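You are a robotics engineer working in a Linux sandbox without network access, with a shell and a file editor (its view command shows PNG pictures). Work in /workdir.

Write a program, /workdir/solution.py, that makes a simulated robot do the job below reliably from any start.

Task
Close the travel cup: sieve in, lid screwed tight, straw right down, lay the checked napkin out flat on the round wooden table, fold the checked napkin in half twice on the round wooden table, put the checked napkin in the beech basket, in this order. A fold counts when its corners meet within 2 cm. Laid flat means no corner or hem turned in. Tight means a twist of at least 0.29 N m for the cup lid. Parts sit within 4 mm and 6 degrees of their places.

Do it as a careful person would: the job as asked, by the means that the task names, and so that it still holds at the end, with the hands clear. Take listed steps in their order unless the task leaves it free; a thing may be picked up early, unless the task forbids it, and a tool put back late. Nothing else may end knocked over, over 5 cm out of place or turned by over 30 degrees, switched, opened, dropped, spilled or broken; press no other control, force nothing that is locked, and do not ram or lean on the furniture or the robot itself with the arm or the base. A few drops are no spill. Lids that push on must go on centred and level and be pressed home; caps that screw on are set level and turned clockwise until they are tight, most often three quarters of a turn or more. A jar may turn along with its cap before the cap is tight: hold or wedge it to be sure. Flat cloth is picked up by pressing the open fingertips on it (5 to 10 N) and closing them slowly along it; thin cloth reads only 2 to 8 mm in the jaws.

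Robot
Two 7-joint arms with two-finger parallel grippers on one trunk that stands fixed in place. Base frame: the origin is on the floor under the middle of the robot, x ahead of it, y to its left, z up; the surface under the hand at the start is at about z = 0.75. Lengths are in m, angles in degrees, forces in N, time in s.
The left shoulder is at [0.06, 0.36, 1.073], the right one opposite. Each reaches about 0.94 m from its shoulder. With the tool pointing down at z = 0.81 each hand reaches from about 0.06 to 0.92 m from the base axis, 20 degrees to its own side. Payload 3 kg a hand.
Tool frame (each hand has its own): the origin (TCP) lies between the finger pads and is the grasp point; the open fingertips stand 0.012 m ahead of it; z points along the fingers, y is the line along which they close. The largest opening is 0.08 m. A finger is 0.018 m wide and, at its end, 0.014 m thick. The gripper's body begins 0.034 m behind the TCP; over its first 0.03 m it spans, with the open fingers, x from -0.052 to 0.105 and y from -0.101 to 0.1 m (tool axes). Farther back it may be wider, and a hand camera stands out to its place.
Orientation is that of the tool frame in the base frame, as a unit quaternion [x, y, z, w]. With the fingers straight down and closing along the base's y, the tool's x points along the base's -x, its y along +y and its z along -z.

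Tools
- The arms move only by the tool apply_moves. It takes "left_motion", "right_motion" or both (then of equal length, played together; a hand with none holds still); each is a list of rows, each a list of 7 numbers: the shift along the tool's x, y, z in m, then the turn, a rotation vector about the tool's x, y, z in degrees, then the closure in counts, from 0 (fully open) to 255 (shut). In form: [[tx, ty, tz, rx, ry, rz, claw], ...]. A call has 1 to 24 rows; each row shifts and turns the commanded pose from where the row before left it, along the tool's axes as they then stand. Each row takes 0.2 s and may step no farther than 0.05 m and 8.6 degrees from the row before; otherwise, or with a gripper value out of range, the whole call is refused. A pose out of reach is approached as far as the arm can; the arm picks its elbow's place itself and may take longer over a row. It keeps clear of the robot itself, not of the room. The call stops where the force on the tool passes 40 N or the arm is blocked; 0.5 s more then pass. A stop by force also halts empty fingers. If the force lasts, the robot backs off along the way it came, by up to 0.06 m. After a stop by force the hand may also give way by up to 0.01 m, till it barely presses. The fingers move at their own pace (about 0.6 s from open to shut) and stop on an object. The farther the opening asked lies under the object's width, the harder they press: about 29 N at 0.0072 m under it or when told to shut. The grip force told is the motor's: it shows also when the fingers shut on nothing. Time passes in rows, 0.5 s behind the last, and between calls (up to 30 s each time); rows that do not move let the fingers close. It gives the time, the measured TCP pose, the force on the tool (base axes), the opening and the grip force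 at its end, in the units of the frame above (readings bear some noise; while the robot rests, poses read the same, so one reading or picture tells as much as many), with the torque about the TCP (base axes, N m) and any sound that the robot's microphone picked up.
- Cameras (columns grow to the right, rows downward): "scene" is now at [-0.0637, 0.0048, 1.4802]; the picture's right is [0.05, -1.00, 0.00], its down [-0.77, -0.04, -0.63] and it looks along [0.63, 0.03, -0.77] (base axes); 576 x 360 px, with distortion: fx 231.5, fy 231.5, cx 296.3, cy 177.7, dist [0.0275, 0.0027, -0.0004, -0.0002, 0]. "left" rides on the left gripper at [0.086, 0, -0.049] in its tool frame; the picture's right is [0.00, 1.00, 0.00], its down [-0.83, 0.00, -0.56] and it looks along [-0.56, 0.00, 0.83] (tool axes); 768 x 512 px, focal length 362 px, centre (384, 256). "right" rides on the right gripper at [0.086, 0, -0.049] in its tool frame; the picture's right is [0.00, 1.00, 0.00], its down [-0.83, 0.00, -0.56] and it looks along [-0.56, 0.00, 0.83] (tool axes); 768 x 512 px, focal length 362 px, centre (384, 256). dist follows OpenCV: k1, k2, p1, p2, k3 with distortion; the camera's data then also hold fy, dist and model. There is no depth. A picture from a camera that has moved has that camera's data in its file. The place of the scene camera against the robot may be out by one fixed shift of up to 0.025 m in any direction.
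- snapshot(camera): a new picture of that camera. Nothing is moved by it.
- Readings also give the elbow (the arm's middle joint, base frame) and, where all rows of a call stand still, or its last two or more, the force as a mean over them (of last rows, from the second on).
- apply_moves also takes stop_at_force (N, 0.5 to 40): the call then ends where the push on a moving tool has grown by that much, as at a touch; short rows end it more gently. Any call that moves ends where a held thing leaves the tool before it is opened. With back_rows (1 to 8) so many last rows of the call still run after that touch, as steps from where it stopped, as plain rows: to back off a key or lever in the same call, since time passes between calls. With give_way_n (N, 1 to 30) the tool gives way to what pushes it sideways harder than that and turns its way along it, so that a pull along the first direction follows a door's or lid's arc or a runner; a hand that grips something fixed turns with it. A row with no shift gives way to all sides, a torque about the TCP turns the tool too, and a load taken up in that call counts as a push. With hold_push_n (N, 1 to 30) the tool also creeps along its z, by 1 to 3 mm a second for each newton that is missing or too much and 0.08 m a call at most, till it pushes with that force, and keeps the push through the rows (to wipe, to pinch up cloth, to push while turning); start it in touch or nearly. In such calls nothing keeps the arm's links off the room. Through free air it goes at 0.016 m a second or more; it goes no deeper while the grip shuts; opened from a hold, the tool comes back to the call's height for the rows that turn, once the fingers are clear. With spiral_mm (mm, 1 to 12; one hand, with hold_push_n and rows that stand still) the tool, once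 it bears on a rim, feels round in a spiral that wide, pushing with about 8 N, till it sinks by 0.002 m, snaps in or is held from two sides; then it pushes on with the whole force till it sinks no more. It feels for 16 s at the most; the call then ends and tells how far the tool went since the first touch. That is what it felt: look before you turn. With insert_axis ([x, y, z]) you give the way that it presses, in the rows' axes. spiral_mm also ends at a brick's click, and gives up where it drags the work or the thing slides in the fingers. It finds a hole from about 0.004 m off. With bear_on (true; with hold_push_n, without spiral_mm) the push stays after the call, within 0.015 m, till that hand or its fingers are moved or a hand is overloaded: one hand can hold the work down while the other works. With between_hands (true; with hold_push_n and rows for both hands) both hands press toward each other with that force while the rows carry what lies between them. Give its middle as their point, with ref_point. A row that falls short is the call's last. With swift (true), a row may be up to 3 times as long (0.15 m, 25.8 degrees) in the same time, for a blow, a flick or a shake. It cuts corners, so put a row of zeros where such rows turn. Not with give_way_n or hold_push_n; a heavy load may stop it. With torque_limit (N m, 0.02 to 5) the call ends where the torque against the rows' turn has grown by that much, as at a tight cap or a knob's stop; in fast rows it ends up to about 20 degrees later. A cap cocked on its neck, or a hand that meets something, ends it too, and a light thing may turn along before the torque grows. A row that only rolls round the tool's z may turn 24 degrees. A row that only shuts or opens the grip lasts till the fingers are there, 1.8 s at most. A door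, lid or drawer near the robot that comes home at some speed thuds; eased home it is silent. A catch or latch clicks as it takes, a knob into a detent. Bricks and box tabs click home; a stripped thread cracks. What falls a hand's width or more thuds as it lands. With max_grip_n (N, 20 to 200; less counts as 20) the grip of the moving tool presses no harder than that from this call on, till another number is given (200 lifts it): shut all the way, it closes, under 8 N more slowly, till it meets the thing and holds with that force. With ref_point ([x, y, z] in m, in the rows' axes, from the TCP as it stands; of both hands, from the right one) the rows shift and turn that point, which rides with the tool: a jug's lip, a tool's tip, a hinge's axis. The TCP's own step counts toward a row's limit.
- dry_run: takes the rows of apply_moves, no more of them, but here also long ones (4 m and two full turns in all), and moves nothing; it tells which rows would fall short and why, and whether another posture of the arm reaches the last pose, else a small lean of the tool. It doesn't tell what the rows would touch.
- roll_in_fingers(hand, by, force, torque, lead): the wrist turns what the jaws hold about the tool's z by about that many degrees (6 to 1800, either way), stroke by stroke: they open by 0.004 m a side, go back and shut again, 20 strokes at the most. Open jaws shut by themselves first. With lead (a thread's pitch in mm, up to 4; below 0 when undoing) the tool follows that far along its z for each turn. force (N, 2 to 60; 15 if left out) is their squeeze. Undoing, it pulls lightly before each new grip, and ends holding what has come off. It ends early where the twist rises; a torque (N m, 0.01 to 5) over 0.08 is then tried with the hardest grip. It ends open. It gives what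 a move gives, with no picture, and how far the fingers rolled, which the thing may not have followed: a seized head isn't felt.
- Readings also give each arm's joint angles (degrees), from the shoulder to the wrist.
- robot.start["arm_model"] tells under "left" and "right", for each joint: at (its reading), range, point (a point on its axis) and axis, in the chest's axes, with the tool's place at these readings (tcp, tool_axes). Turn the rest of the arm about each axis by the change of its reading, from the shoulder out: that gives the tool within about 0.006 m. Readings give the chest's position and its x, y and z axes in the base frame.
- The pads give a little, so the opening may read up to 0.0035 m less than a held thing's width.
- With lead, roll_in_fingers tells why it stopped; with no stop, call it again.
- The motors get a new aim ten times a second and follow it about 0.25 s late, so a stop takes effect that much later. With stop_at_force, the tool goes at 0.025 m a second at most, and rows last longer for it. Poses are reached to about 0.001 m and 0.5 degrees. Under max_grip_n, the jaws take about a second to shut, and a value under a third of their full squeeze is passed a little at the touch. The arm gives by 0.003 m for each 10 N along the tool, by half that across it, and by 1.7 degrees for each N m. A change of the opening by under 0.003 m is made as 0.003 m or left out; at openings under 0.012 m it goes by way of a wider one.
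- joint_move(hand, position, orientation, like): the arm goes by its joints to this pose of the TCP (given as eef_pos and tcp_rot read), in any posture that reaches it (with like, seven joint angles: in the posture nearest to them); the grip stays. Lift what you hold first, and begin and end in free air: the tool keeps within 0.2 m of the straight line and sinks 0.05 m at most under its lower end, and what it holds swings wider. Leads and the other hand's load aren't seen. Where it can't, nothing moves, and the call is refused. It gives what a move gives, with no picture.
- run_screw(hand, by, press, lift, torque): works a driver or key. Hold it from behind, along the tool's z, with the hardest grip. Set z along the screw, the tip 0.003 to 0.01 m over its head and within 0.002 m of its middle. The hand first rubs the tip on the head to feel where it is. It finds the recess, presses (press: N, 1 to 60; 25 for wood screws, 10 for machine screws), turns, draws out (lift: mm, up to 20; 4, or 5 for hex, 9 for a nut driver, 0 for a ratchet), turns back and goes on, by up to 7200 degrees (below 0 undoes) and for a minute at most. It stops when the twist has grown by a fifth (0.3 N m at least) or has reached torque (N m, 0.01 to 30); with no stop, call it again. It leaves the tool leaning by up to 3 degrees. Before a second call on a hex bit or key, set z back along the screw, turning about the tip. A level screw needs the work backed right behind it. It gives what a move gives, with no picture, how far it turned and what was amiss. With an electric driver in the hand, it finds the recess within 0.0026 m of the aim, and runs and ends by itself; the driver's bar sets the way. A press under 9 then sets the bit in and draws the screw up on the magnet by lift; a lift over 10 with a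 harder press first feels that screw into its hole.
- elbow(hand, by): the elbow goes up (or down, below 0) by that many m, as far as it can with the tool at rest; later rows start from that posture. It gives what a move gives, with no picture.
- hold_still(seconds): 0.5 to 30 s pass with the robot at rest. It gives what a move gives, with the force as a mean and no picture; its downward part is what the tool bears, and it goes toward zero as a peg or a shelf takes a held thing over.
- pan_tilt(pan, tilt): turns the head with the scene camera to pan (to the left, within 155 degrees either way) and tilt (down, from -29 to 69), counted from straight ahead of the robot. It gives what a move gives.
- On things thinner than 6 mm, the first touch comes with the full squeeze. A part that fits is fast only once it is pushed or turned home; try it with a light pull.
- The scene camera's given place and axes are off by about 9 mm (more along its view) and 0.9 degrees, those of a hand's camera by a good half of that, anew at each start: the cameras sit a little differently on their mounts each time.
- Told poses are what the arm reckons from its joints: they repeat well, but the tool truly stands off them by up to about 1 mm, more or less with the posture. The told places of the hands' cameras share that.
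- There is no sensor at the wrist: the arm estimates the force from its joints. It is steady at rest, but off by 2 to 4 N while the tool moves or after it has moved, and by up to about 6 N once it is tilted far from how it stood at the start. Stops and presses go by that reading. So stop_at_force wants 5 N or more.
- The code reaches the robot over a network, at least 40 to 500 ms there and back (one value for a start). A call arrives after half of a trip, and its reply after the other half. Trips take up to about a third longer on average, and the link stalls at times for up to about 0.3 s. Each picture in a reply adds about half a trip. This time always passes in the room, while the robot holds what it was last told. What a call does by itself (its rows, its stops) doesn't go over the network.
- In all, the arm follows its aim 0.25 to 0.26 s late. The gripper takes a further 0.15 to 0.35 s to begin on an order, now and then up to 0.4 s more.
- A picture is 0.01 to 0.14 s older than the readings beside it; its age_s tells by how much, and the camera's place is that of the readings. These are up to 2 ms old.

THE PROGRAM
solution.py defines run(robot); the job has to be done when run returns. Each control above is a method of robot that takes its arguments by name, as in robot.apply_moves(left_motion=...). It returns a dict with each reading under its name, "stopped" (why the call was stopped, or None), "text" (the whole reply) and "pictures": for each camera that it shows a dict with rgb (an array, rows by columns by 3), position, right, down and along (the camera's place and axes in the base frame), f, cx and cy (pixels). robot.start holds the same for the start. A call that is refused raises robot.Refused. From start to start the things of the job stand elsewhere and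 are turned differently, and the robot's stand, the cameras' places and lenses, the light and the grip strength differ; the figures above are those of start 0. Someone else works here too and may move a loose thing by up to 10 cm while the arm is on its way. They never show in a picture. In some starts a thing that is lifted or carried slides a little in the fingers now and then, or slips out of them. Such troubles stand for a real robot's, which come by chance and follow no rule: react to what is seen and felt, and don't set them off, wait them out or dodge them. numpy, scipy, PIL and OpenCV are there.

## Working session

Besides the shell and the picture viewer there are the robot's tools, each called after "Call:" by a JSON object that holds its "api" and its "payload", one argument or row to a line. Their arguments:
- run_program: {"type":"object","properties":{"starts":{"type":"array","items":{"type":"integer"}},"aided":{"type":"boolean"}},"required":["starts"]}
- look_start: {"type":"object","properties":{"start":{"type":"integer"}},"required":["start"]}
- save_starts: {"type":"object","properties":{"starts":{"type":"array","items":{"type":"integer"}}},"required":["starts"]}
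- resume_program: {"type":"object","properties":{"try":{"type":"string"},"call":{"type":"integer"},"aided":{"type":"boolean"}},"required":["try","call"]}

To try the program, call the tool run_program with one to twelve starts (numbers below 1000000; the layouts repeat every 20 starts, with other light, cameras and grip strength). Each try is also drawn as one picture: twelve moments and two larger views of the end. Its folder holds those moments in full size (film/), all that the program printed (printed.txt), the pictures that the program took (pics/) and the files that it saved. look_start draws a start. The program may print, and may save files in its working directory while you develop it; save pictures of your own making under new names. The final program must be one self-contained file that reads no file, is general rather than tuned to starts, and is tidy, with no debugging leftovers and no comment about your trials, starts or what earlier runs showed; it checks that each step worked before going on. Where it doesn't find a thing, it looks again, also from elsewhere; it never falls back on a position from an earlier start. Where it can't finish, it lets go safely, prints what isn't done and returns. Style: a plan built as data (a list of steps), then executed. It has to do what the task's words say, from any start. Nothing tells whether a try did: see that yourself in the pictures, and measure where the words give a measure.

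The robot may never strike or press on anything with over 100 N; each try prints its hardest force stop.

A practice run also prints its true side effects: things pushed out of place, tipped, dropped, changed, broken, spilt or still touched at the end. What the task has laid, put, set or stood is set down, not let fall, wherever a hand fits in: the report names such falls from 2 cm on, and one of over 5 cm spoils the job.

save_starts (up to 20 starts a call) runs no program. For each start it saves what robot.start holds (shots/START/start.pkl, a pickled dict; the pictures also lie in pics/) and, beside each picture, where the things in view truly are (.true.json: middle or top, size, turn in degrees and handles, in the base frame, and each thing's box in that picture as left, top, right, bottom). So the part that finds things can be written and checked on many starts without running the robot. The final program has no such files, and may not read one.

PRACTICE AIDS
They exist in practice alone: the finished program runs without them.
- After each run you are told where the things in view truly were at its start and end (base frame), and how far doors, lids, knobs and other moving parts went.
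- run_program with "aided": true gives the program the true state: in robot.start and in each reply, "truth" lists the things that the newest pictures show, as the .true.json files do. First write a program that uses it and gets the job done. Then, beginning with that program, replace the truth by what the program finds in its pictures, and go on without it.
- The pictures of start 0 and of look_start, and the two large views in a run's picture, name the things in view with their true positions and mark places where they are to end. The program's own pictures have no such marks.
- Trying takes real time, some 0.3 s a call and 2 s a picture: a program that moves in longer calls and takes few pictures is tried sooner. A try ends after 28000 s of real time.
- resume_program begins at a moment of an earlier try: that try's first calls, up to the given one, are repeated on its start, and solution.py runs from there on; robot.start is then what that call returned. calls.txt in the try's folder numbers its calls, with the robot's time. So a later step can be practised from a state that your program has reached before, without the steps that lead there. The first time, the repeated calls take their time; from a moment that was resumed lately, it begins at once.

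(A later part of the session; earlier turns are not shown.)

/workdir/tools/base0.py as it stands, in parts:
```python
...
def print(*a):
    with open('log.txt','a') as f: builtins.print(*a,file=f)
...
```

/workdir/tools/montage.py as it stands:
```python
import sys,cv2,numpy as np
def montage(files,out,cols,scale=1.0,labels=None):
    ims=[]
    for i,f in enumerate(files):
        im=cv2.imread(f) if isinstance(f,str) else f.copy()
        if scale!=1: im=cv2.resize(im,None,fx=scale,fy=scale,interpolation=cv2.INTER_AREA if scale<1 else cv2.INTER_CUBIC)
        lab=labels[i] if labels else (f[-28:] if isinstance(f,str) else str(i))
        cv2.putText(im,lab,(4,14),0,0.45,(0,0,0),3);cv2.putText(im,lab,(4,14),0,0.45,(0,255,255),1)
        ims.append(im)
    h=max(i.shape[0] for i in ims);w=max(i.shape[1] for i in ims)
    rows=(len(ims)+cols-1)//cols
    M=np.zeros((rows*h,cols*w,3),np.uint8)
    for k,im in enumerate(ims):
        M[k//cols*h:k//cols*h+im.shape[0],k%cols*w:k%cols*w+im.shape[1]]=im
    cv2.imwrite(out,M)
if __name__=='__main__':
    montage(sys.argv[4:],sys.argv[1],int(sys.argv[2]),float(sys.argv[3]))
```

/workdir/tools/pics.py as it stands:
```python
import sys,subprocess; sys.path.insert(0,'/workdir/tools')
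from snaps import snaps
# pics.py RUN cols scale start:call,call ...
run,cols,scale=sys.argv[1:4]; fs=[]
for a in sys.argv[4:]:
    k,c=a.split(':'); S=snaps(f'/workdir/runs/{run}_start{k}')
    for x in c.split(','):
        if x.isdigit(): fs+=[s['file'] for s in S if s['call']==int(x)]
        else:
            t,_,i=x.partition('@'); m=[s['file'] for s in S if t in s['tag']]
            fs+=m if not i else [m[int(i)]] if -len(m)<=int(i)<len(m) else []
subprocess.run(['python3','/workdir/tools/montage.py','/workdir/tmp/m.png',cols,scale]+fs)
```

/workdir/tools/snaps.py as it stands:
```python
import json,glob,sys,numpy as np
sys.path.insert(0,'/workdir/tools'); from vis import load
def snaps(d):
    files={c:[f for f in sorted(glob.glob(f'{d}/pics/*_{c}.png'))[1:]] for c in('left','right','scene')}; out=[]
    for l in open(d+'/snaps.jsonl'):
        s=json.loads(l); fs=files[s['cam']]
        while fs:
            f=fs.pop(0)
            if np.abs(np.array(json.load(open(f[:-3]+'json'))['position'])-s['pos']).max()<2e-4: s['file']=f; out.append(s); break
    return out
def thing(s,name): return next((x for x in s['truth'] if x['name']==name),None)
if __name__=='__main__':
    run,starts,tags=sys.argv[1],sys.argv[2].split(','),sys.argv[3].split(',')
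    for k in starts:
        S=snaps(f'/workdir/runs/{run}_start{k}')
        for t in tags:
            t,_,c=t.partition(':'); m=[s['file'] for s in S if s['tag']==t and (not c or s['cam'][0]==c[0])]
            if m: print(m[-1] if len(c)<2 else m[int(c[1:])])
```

View /workdir/tmp/m.png

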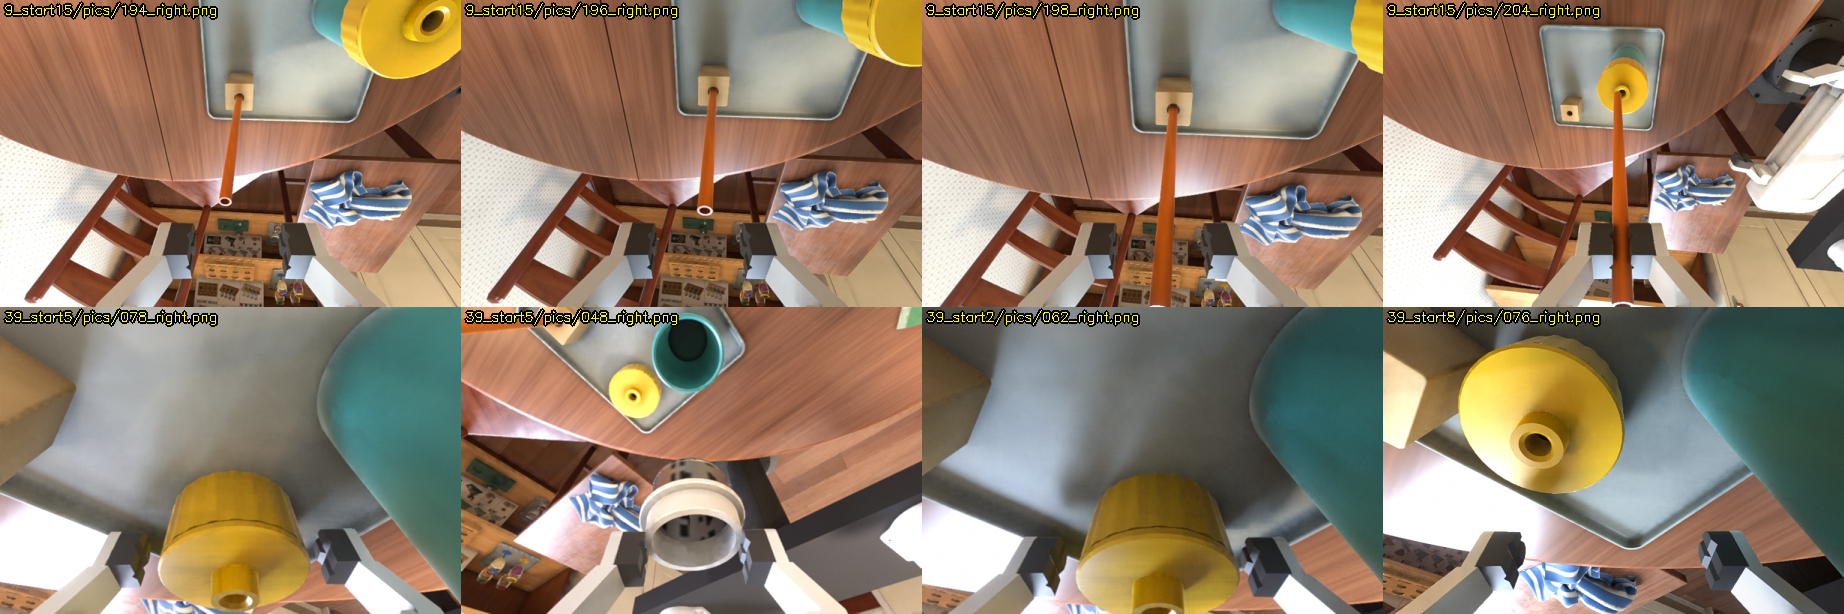

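```bash
cd /workdir; sed -n '/STEP put the sieve/,/undone/p' runs/039_start8/log.txt | grep -v '^ \|Traceb\|^$\|run_path' | sed 's/<_run_code.*_main//; s/<_run_code//; s/ q\[[^]]*\]//' | cut -c1-200 | head -70; grep -l "left the tool" runs/*/log.txt runs/*/printed.txt runs/*/calls.txt 2>/dev/null | cut -d/ -f2 | sort -u | tr '\n' ' '; grep -h "left the tool" runs/*/log.txt | grep '^#' | cut -c1-110
```

```text
STEP put the sieve in 28
#29 t72 travel<hover<pick r[709,-142,958] F[1,-2,0] T-0.05 w0.0699 g0 
#30 PIC right hover<pick<seat cup[611,-141,814] sieve[708,-143,773] straw[711,-56,849] lid[611,-54,774]
#31 t76 travel<pick<seat r[708,-142,819] F[-1,-2,0] T0.0 w0.0699 g0 
#32 PIC right expect<pick<seat cup[611,-141,814] sieve[708,-143,773] straw[711,-56,849] lid[611,-54,774]
#33 t78 pick<seat r[709,-142,796] F[0,-1,1] T0.21 w0.0699 g0 
#34 PIC right expect<pick<seat cup[611,-141,814] sieve[708,-143,773] straw[711,-56,849] lid[611,-54,774]
#35 t81 pick<seat r[709,-142,796] F[0,-1,2] T0.22 w0.0444 g23 
#36 t83 pick<seat r[708,-142,842] F[1,0,0] T0.06 w0.0444 g22 
#37 t84 seat r[708,-143,996] F[0,0,0] T0.09 w0.0 g11 stopped in row 4 (right hand): the held thing left the tool heard: thud
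SAY Could not put the sieve in: a move was stopped: stopped in row 4 (right hand): the held thing left the tool
#38 t87 let_go r[708,-143,996] F[0,0,1] T0.08 w0.08 g0 
STEP put the sieve in 38
#39 t89 travel<hover<pick r[708,-143,960] F[-2,-1,0] T0.08 w0.0699 g0 
#40 PIC right hover<pick<seat cup[611,-141,814] sieve[707,-165,773] straw[711,-56,849] lid[611,-54,774]
#41 t92 travel<hover<pick r[707,-165,960] F[-1,0,-1] T-0.06 w0.0699 g0 
#42 PIC right hover<pick<seat cup[611,-141,814] sieve[707,-165,773] straw[711,-56,849] lid[611,-54,774]
#43 t95 travel<pick<seat r[707,-164,818] F[0,-2,1] T0.06 w0.0699 g0 
#44 PIC right expect<pick<seat cup[611,-141,814] sieve[707,-165,773] straw[711,-56,849] lid[611,-54,774]
#45 t98 pick<seat r[707,-165,796] F[-2,-1,0] T0.02 w0.0699 g0 
#46 PIC right expect<pick<seat cup[611,-141,814] sieve[707,-165,773] straw[711,-56,849] lid[611,-54,774]
#47 t100 pick<seat r[707,-165,796] F[-2,-1,2] T0.0 w0.0449 g22 
#48 t102 pick<seat r[706,-164,841] F[-1,-2,0] T0.01 w0.0449 g21 
#49 t105 seat r[564,-102,1001] F[0,-2,2] T0.06 w0.0449 g22 
#50 PIC right seat cup[611,-141,814] sieve[564,-102,977] straw[711,-56,849] lid[611,-54,774]
#51 t108 seat r[610,-141,928] F[-1,0,-2] T0.04 w0.0449 g22 
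#52 t110 lower<seat r[610,-141,892] F[0,1,0] T0.12 w0.0449 g22 stopped in row 5 (right hand): the force on the tool changed by as much as was asked
#53 t112 release<seat r[610,-141,892] F[1,1,0] T0.13 w0.0697 g0 
#54 t113 release<seat r[610,-140,970] F[-2,-2,0] T-0.14 w0.0697 g0 
#55 PIC right is_seated cup[611,-141,814] sieve[610,-141,869] straw[711,-56,849] lid[611,-54,774]
STEP set the lid on 55
#56 t117 travel<hover<pick r[612,-52,960] F[0,-3,1] T-0.13 w0.0798 g0 
#57 PIC right hover<pick<seat cup[611,-141,814] sieve[610,-141,869] straw[711,-56,849] lid[611,-54,774]
#58 t120 travel<pick<seat r[611,-53,809] F[-2,-1,0] T0.01 w0.0798 g0 
#59 PIC right expect<pick<seat cup[611,-141,814] sieve[610,-141,869] straw[711,-56,849] lid[660,-71,774]
SAY Could not set the lid on: the lid has moved
#60 t123 let_go r[611,-53,981] F[0,0,-2] T-0.11 w0.0798 g0 
STEP set the lid on 60
#61 t126 travel<hover<pick r[611,-53,960] F[0,0,0] T0.14 w0.0798 g0 
#62 PIC right hover<pick<seat cup[611,-141,814] sieve[610,-141,869] straw[711,-56,849] lid[660,-71,774]
#63 t131 travel<hover<pick r[660,-70,960] F[-1,-2,0] T0.19 w0.0798 g0 
#64 PIC right hover<pick<seat cup[611,-141,814] sieve[610,-141,869] straw[711,-56,849] lid[660,-71,774]
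#65 t135 travel<pick<seat r[671,-67,896] F[0,0,5] T0.02 w0.0798 g0 stopped in row 7 (right hand): the force on the tool passed its limit at 56 N (the readings are from after the stop)
SAY Could not set the lid on: a move was stopped: stopped in row 7 (right hand): the force on the tool passed its limit at 56 N (the readings are from after the stop)
#66 t137 let_go r[672,-66,979] F[-1,-2,-1] T0.04 w0.0798 g0 
STEP set the lid on 66
#67 t139 travel<hover<pick r[661,-71,959] F[0,-1,-1] T0.04 w0.0798 g0 
#68 PIC right hover<pick<seat cup[611,-141,814] sieve[610,-141,869] straw[711,-56,849] lid[660,-71,774]
#69 t143 travel<pick<seat r[671,-66,896] F[-2,-1,4] T0.12 w0.0798 g0 stopped in row 7 (right hand): the force on the tool passed its limit at 43 N (the readings are from after the stop)
SAY Could not set the lid on: a move was stopped: stopped in row 7 (right hand): the force on the tool passed its limit at 43 N (the readings are from after the stop)
#70 t145 let_go r[671,-67,979] F[0,-2,0] T0.01 w0.0798 g0 
SAY undone 3 t 145
005_start2 006_start16 006_start4 008_start2 010_start1 010_start15 010_start3 010_start6 011_start4 012_start15 014_start10 021_start4 024_start9 032_start4 032_start9 039_start15 039_start8 039_start9 #36 t82 pick<seat<_run_code r[709,-143,841] F[0,-1,-1] T-0.09 w0.0287 g0 stopped in row 5 (right hand): the he
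#68 t136 let_go<_run_code<_run_module_as_main r[692,-104,814] F[-3,-2,0] T0.06 w0.0389 g0 stopped in row 2 (ri
#208 t392 take_up<tk<scoop r[508,-495,775] F[1,1,1] T-0.05 w0.0 g23 q[-25,33,10,122,-13,26,-144] stopped in ro
#37 t84 seat<_run_code<_run_module_as_main r[708,-143,996] F[0,0,0] T0.09 w0.0 g11 q[5,28,17,91,-9,62,-116] st
#248 t543 draw_top<even_out<fold_twice r[581,-431,765] F[-2,0,0] T0.01 w0.0166 g0 q[-4,34,2,121,1,24,0] stoppe
```

```bash
cd /workdir; cat > tmp/dist.py <<'E'
import sys,glob,re,json; sys.path.insert(0,'/workdir/tools')
import numpy as np
n=0; tot=0
for d in sorted(glob.glob('/workdir/runs/*_start*')):
    try: S=[json.loads(l) for l in open(d+'/snaps.jsonl')]
    except Exception: continue
    last={}; any_=False
    for s in S:
        for x in s.get('truth',[]):
            nm=x['name'].split()[-1]
            if nm not in('lid','sieve','straw','cup','basket','tray') or 'centre' not in x: continue
            c=np.array(x['centre']); key=x['name']+x.get('what','')
            if key in last and abs(c[2]-last[key][0][2])<.002 and np.linalg.norm(c-last[key][0])>.017 and not(nm in('lid','sieve') and c[2]>.8) and not(nm=='straw' and c[2]>.9): print(d[14:],s.get('call'),s['tag'][:25],nm,np.round(1000*(c-last[key][0]))[:2],'prev call',last[key][1])
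            last[key]=(c,s.get('call'))
E
python3 tmp/dist.py; for d in 005_start2 006_start16 006_start4 008_start2 010_start1 010_start15 010_start3 010_start6 011_start4 012_start15 014_start10 021_start4 024_start9 032_start4 032_start9; do echo $d $(grep -h "left the tool" runs/$d/*.txt | head -2 | cut -c1-170); done
```

```text
030_start9 None basket basket [12. 13.] prev call None
032_start0 32 expect<pick<seat sieve [-5. 29.] prev call 30
032_start9 32 expect<pick<seat sieve [-15.  39.] prev call 30
035_start2 123 look<packet<is_folded_twi cup [21.  6.] prev call 110
039_start15 32 expect<pick<seat sieve [-34.  53.] prev call 30
039_start6 32 expect<pick<seat sieve [-31.  33.] prev call 30
039_start8 40 hover<pick<seat sieve [ -1. -22.] prev call 34
039_start8 59 expect<pick<seat lid [ 49. -17.] prev call 57
005_start2 t=39.7 real=14.5 left p=[0.4442, -0.2352, 1.0482] F=[-0.2, 0.9, 0.1] w=0.0 g=22.9 q=[25.0, 38.3, 45.3, 77.9, -27.0, 74.7, -110.1] stopped in row 18 (left hand): the held t=39.7 real=14.5 right p=[0.4482, -0.4815, 1.0467] F=[0.4, -0.5, 0.0] w=0.0019 g=36.7 q=[-0.7, -23.9, -16.1, 146.3, -7.7, 56.9, -58.9] stopped in row 18 (left hand): the
006_start16 t=31.0 real=5.0 right p=[0.4519, -0.3512, 0.7728] F=[-0.5, -0.2, -0.7] w=0.0 g=0.0 q=[5.8, 17.4, -3.3, 155.3, 4.5, 7.3, -61.9] stopped in row 1 (right hand): the held thi
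006_start4 t=75.5 real=5.0 right p=[0.4468, -0.4521, 0.7759] F=[-0.4, -0.3, -1.2] w=0.0 g=17.8 q=[-13.9, 17.1, 0.3, 154.5, -0.9, 8.2, -137.3] stopped in row 1 (right hand): the held
008_start2 t=46.1 r [0.6108,-0.0538,0.9005] az=128 err=[0.2,0.4,-49.5][0.2,-0.3,0.3] F=[0.7,-1.0,-0.8] T=-0.15 w=0.0 g=27.9 q=[16,27,13,109,-8,45,86] stopped in row 4 (right hand):
010_start1 t=55.2 l [0.514,-0.1275,0.8984] az=90 e=[-271.0,-9.5,-191.6][0.2,-24.2,16.1] F=[-1.3,1.2,-0.5] T=-0.1 w=0.0022 g=18.1 q=[35,32,13,100,-10,49,-37] stopped in row 6 (right t=55.2 r [0.5136,-0.4077,0.8987] az=270 e=[-271.4,8.3,-191.3][0.2,-0.2,0.2] F=[-0.3,0.5,1.7] T=-0.03 w=0.0 g=23.5 q=[-6,2,0,146,0,33,-96] stopped in row 6 (right hand): t
010_start15 t=92.3 l [0.5773,-0.2213,1.0791] az=90 e=[-222.7,-3.3,-10.9][0.0,-49.3,38.2] F=[-0.2,1.5,-1.0] T=0.09 w=0.0 g=28.0 q=[42,50,15,43,-12,86,-38] stopped in row 13 (left hand t=92.3 r [0.5755,-0.5131,1.0781] az=270 e=[-224.5,2.9,-11.9][-0.1,-0.0,-0.3] F=[1.3,1.7,-0.4] T=-0.01 w=0.0018 g=21.9 q=[-19,-2,2,120,0,62,-106] stopped in row 13 (left h
010_start3 t=90.6 l [0.4607,-0.2301,0.8544] az=90 e=[-274.3,-12.1,-235.6][0.0,-26.4,23.1] F=[0.2,0.5,-1.6] T=0.02 w=0.0015 g=34.8 q=[43,45,16,86,-15,52,-26] stopped in row 3 (right t=90.6 r [0.4614,-0.5053,0.8552] az=270 e=[-273.6,10.7,-234.8][-0.1,0.1,0.1] F=[1.3,-1.4,0.6] T=-0.09 w=0.0009 g=0.0 q=[-23,5,3,152,0,24,-110] stopped in row 3 (right han
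010_start6 t=64.1 l [0.4606,-0.2288,0.8542] az=90 e=[-274.4,-10.8,-235.8][-0.2,-26.5,22.5] F=[-0.5,0.6,0.3] T=-0.09 w=0.0 g=0.0 q=[43,45,16,87,-14,50,-26] stopped in row 7 (left han t=64.1 r [0.4612,-0.504,0.8545] az=270 e=[-273.8,12.0,-235.5][0.2,0.0,-0.3] F=[-0.2,-2.7,-0.5] T=-0.01 w=0.002 g=21.5 q=[-5,5,-14,152,2,23,-111] stopped in row 7 (left ha
011_start4 t=216.4 r [0.6803,-0.2651,0.7736] az=270 e=[0.3,-0.3,-2.4][0.0,-0.3,-0.3] F=[0.4,0.0,-0.7] T=0.02 w=0.0 g=18.0 q=[-42,64,58,103,-67,56,-44] stopped in row 1 (right hand):
012_start15 t=36.0 l [0.5804,-0.2103,0.7666] az=82 e=[0.4,-1.4,2.5][-0.1,0.3,-0.2] F=[-0.7,-0.7,1.4] T=0.06 w=0.0014 g=35.9 q=[40,67,14,59,-15,55,-44] stopped in row 1 (left hand): t
014_start10 t=41.5 l [0.3283,-0.1382,0.7746] az=63 e=[0.0,0.6,-3.3][0.1,0.0,0.0] F=[-0.5,-1.2,0.0] T=-0.12 w=0.0 g=25.6 q=[45,34,15,122,-19,27,-42] stopped in row 3 (left hand): the
021_start4 t=200.2 r [0.4809,-0.3095,0.7712] az=267 e=[-1.1,-0.8,-0.8][0.1,-0.2,0.0] F=[-1.1,-0.2,-1.4] T=0.02 w=0.0021 g=22.9 q=[-29,24,28,147,-44,16,-48] stopped in row 3 (right h
024_start9 t=191.1 r [0.471,-0.3441,0.7778] az=259 e=[-0.5,-0.7,-0.2][0.1,-0.2,0.0] F=[-2.0,1.1,-1.3] T=-0.12 w=0.0 g=28.6 q=[-36,22,30,149,-44,16,-44] stopped in row 3 (right hand) t=191.1 l [0.508,-0.2004,0.7739] az=79 e=[0.4,1.3,-4.1][0.4,0.2,-0.0] F=[-1.0,-0.8,1.1] T=0.01 w=0.0085 g=17.5 q=[30,58,27,81,-31,49,-34] stopped in row 3 (right hand): t
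032_start4 #36 t82 pick<seat<_run_code r[709,-143,841] F[0,-1,-1] T-0.09 w0.0287 g0 stopped in row 5 (right hand): the held thing left the tool <run_path>.Failed: a move was stopped: stopped in row 5 (right hand): the held thing left the tool
032_start9 #68 t136 let_go<_run_code<_run_module_as_main r[692,-104,814] F[-3,-2,0] T0.06 w0.0389 g0 stopped in row 2 (right hand): the held thing left the tool
```

```bash
cd /workdir; python3 tools/pics.py 039 6 0.42 $(for k in 10 14 8 3 0 5 1 2 4 6 9 15; do echo "$k:tk<fold_once"; done)
```

```text
(no output)
```

View /workdir/tmp/m.png

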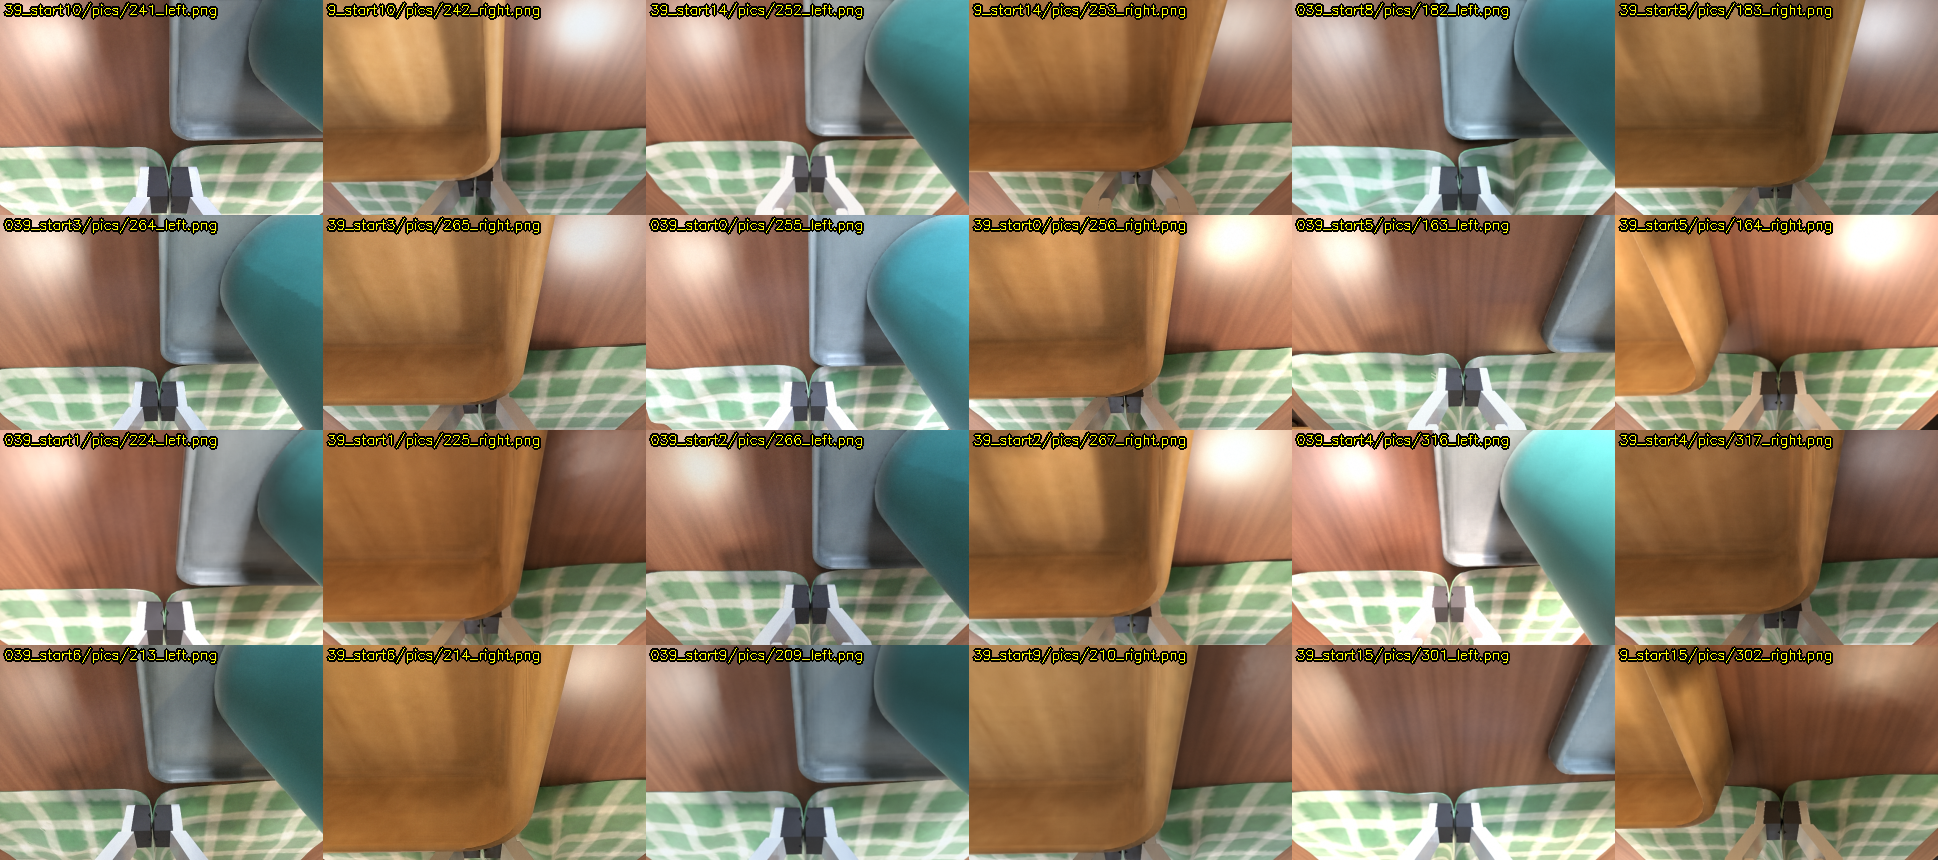

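```bash
cd /workdir; cat > tmp/f1a.py <<'E'
import sys,glob,json,re; sys.path.insert(0,'/workdir/tools')
import numpy as np; from snaps import snaps
T=lambda s:np.array(next((x for x in s['truth'] if 'napkin' in x['name']),{'own_corners':np.full((4,3),np.nan)})['own_corners'])
R=lambda v:str(np.nan_to_num(np.round(1000*np.array(v)),nan=999).astype(int).tolist()).replace(' ','')
for k in '10 14 8 3 0 5 1 2 4 6 9 15'.split():
    d=f'/workdir/runs/{sys.argv[1]}_start{k}'; S=snaps(d); i=next(i for i,s in enumerate(S) if s['tag'].startswith('tk<fold_once')); a=T(S[i-1]); b=T(S[i]); 
    if np.isnan(b).any(): b=T(S[i+1])
    c=T(next(s for s in S if 'strip_hems' in s['tag'])); s=S[i]
    print(f'{k:>2} moved x',R((b-a)[:,0]),'y',R((b-a)[:,1]),'z',R(b[:,2]-.751),'w',R([10*s['left_width'],10*s['right_width']]),'| F1',R((c[3]-c[0])[:2]),R((c[2]-c[1])[:2]),R(c[:,2]-.751))
E
python3 tmp/f1a.py 039; for k in 14 10 3; do sed -n '/STEP fold the napkin once/,/strip_hems/p' runs/039_start$k/log.txt | sed 's/<_run_code.*_main//; s/<_run_code//; s/ T-\?[0-9.]*//g' | cut -c1-260 | sed -n '2,9p'; done
```

```text
10 moved x [-19,-33,20,22] y [-2,-5,-3,1] z [0,0,0,0] w [21,24] | F1 [-5,-1] [13,-1] [0,2,5,0]
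14 moved x [-19,-32,25,22] y [-5,-6,-4,1] z [0,0,0,0] w [22,24] | F1 [-8,2] [20,0] [0,1,6,0]
 8 moved x [-36,-16,20,26] y [10,8,0,4] z [0,0,0,0] w [21,21] | F1 [8,-13] [-4,-17] [0,1,0,2]
 3 moved x [-20,-18,23,24] y [2,0,-3,1] z [0,0,0,0] w [21,21] | F1 [-6,-5] [-3,-9] [0,0,0,0]
 0 moved x [-18,-18,22,22] y [3,0,-2,2] z [0,0,0,1] w [21,21] | F1 [-8,-4] [-3,-7] [0,1,0,0]
 5 moved x [-22,-18,19,21] y [3,0,-4,1] z [0,0,0,0] w [20,20] | F1 [-5,-2] [-5,-4] [0,0,0,0]
 1 moved x [-20,-16,20,22] y [4,0,-2,2] z [0,0,0,0] w [18,22] | F1 [-5,-8] [-6,-9] [0,0,0,0]
 2 moved x [-22,-19,21,23] y [2,-1,-1,2] z [0,0,0,0] w [19,19] | F1 [-8,-6] [-4,-8] [0,0,0,0]
 4 moved x [-19,-19,21,23] y [2,-1,-1,2] z [0,0,0,0] w [21,21] | F1 [-9,-8] [-4,-4] [0,0,0,0]
 6 moved x [-19,-16,24,21] y [3,0,-3,0] z [0,0,0,0] w [22,20] | F1 [-6,-8] [-3,-8] [0,0,0,0]
 9 moved x [-19,-19,21,23] y [3,1,-1,1] z [0,0,0,0] w [22,19] | F1 [-6,-8] [-5,-9] [1,0,0,0]
15 moved x [-17,-18,21,21] y [4,-2,-1,-1] z [0,0,0,0] w [22,22] | F1 [-4,-9] [-4,-10] [0,2,3,0]
#206 t456 travel<land<take_up r[557,-524,835] F[0,-3,2] w0.0616 g0 q[-21,20,2,133,-2,28,-106] 
#207 t459 travel<land<take_up l[559,-216,835] F[-1,1,2] w0.0596 g0 q[35,58,21,67,-21,59,-33] 
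#208 t461 land<take_up<tk l[558,-216,767] F[0,2,1] w0.0596 g0 q[37,65,20,64,-22,54,-32] r[557,-524,766] F[1,-2,2] w0.0616 g0 q[-21,30,2,131,-3,20,-106] 
#209 t463 land<take_up<tk l[559,-216,764] F[-1,0,6] w0.0596 g0 q[37,65,20,64,-22,54,-32] r[557,-525,763] F[0,-2,6] w0.059 g0 q[-21,30,2,130,-3,20,-106] 
#210 t468 take_up<tk<fold_once l[559,-217,764] F[0,1,11] w0.0022 g17 q[37,66,19,64,-22,54,-32] r[559,-524,764] F[-1,-1,13] w0.0026 g17 q[-20,30,2,130,-3,19,-106] 
#211 t469 take_up<tk<fold_once l[558,-216,774] F[-1,1,1] w0.0022 g28 q[37,64,20,65,-22,54,-32] r[557,-524,776] F[0,-2,2] w0.0024 g28 q[-21,28,2,131,-3,20,-106] 
#212 PIC left tk<fold_once [[707,-206,751],[689,-539,751],[415,-542,751],[417,-209,751]] 0.86 0.784
#213 PIC right tk<fold_once [[707,-206,751],[689,-539,751],[415,-542,751],[417,-209,751]] 0.86 0.784
#200 t362 travel<land<take_up r[549,-522,834] F[-1,1,2] w0.0612 g0 q[23,6,-30,157,9,18,-104] 
#201 t366 travel<land<take_up l[555,-215,835] F[1,-1,0] w0.0591 g0 q[37,32,14,112,-12,37,-34] 
#202 t367 land<take_up<tk l[555,-215,766] F[0,0,0] w0.0591 g0 q[38,40,12,110,-14,31,-32] r[550,-522,767] F[-2,0,1] w0.0612 g0 q[14,20,-15,153,35,9,-123] 
#203 t369 land<take_up<tk l[556,-216,763] F[0,2,9] w0.0591 g0 q[38,41,11,110,-14,31,-32] r[550,-521,764] F[-2,0,9] w0.0591 g0 q[13,21,-14,152,35,9,-123] 
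#204 t373 take_up<tk<fold_once l[556,-217,763] F[1,0,12] w0.0021 g20 q[39,41,11,109,-14,31,-32] r[549,-522,764] F[-9,2,32] w0.0027 g21 q[12,21,-14,152,36,8,-124] 
#205 t374 take_up<tk<fold_once l[555,-215,774] F[0,0,0] w0.0021 g20 q[38,39,12,110,-14,32,-32] r[549,-521,778] F[0,0,0] w0.0024 g33 q[16,18,-18,154,31,11,-120] 
#206 PIC left tk<fold_once [[704,-205,751],[680,-538,751],[406,-538,751],[412,-205,751]] 0.86 0.787
#207 PIC right tk<fold_once [[704,-205,751],[680,-538,751],[406,-538,751],[412,-205,751]] 0.86 0.787
#219 t458 travel<land<take_up r[554,-523,834] F[-1,-2,0] w0.06 g0 q[-19,19,1,133,0,27,-108] 
#220 t461 travel<land<take_up l[555,-214,835] F[1,-1,-1] w0.0591 g0 q[34,57,23,69,-22,58,-31] 
#221 t463 land<take_up<tk l[555,-214,767] F[-1,-1,1] w0.0591 g0 q[36,64,21,66,-24,53,-31] r[554,-523,766] F[1,0,0] w0.06 g0 q[-19,29,1,131,-1,19,-107] 
#222 t464 land<take_up<tk l[556,-215,764] F[-2,2,8] w0.0591 g0 q[36,65,21,65,-23,53,-31] r[554,-523,763] F[1,1,10] w0.06 g1 q[-19,30,1,131,-1,19,-107] 
#223 t469 take_up<tk<fold_once l[556,-216,764] F[-2,1,13] w0.0023 g21 q[36,65,21,65,-23,53,-31] r[555,-523,764] F[-2,0,12] w0.0023 g21 q[-19,30,1,131,-1,19,-107] 
#224 t471 take_up<tk<fold_once l[555,-214,773] F[0,0,0] w0.0021 g35 q[35,64,21,67,-23,53,-31] r[553,-523,775] F[0,0,0] w0.0021 g36 q[-19,28,1,132,-1,20,-107] 
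#225 PIC left tk<fold_once [[703,-199,751],[700,-533,751],[412,-541,751],[414,-206,751]] 0.88 0.779
#226 PIC right tk<fold_once [[703,-199,751],[700,-533,751],[412,-541,751],[414,-206,751]] 0.88 0.779
```

```bash
cd /workdir; cat tmp/crop1.py; python3 tools/pics.py 039 3 0.8 10:strip_hems@0 14:strip_hems@0 8:strip_hems@0 3:strip_hems@0 14:is_flat@-1 8:is_flat@-1
```

```text
import sys; sys.path.insert(0,'/workdir/tools')
from snaps import snaps
import cv2,numpy as np,json
def crop(s,half=110,scale=2.6):
    im=cv2.imread(s['file']); J=json.load(open(s['file'][:-3]+'json')); x=next(x for x in s['truth'] if 'napkin' in x['name'])
    P=np.array(x['own_corners']); c=(P.mean(0)+np.array(x['centre']))/2
    def px(p):
        d=p-np.array(J['position']); return np.array([d@J['right'],d@J['down']])/(d@J['along'])*J['f']+[J['cx'],J['cy']]
    m=px(c); M=np.array([[scale,0,scale*(half-m[0])],[0,scale,scale*(half-m[1])]])
    o=cv2.warpAffine(im,M,(int(2*half*scale),)*2,flags=cv2.INTER_CUBIC)
    for n,p in zip('ABCD',P):
        q=M@np.r_[px(p),1]; cv2.circle(o,tuple(int(v) for v in q),3,(0,0,255),-1); cv2.putText(o,n,(int(q[0])+4,int(q[1])+14),0,.5,(255,0,0),2)
    cv2.putText(o,s['file'].split('/')[-3][4:]+' '+str(s['call']),(4,16),0,.55,(0,255,255),2)
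    return o
if __name__=='__main__':
    run,cols=sys.argv[1],int(sys.argv[2]); T=[]
    for a in sys.argv[3:]:
        k,c=a.split(':'); S=snaps(f'/workdir/runs/{run}_start{k}')
        for x in c.split(','):
            if x.isdigit(): T+=[crop(s) for s in S if s['call']==int(x)]
            else:
                t,_,i=x.partition('@'); m=[s for s in S if t in s['tag']]
                T+=[crop(s) for s in (m if not i else [m[int(i)]] if -len(m)<=int(i)<len(m) else [])]
    while len(T)%cols: T.append(np.zeros_like(T[0]))
    cv2.imwrite('/workdir/tmp/m.png',np.vstack([np.hstack(T[i:i+cols]) for i in range(0,len(T),cols)]))
```

View /workdir/tmp/m.png

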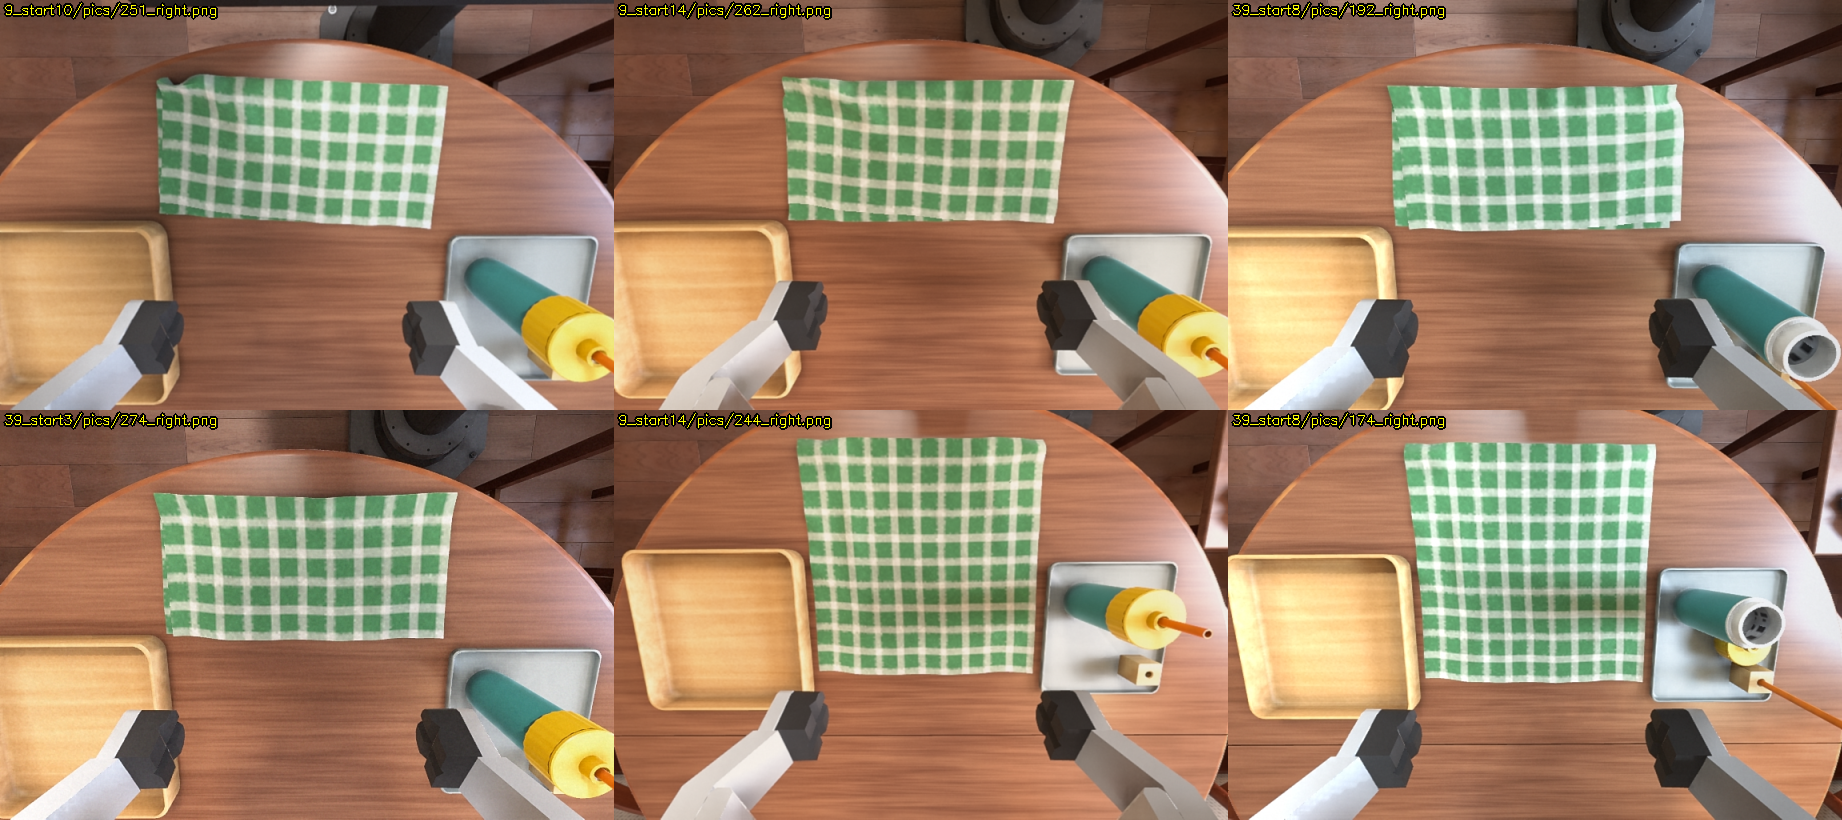

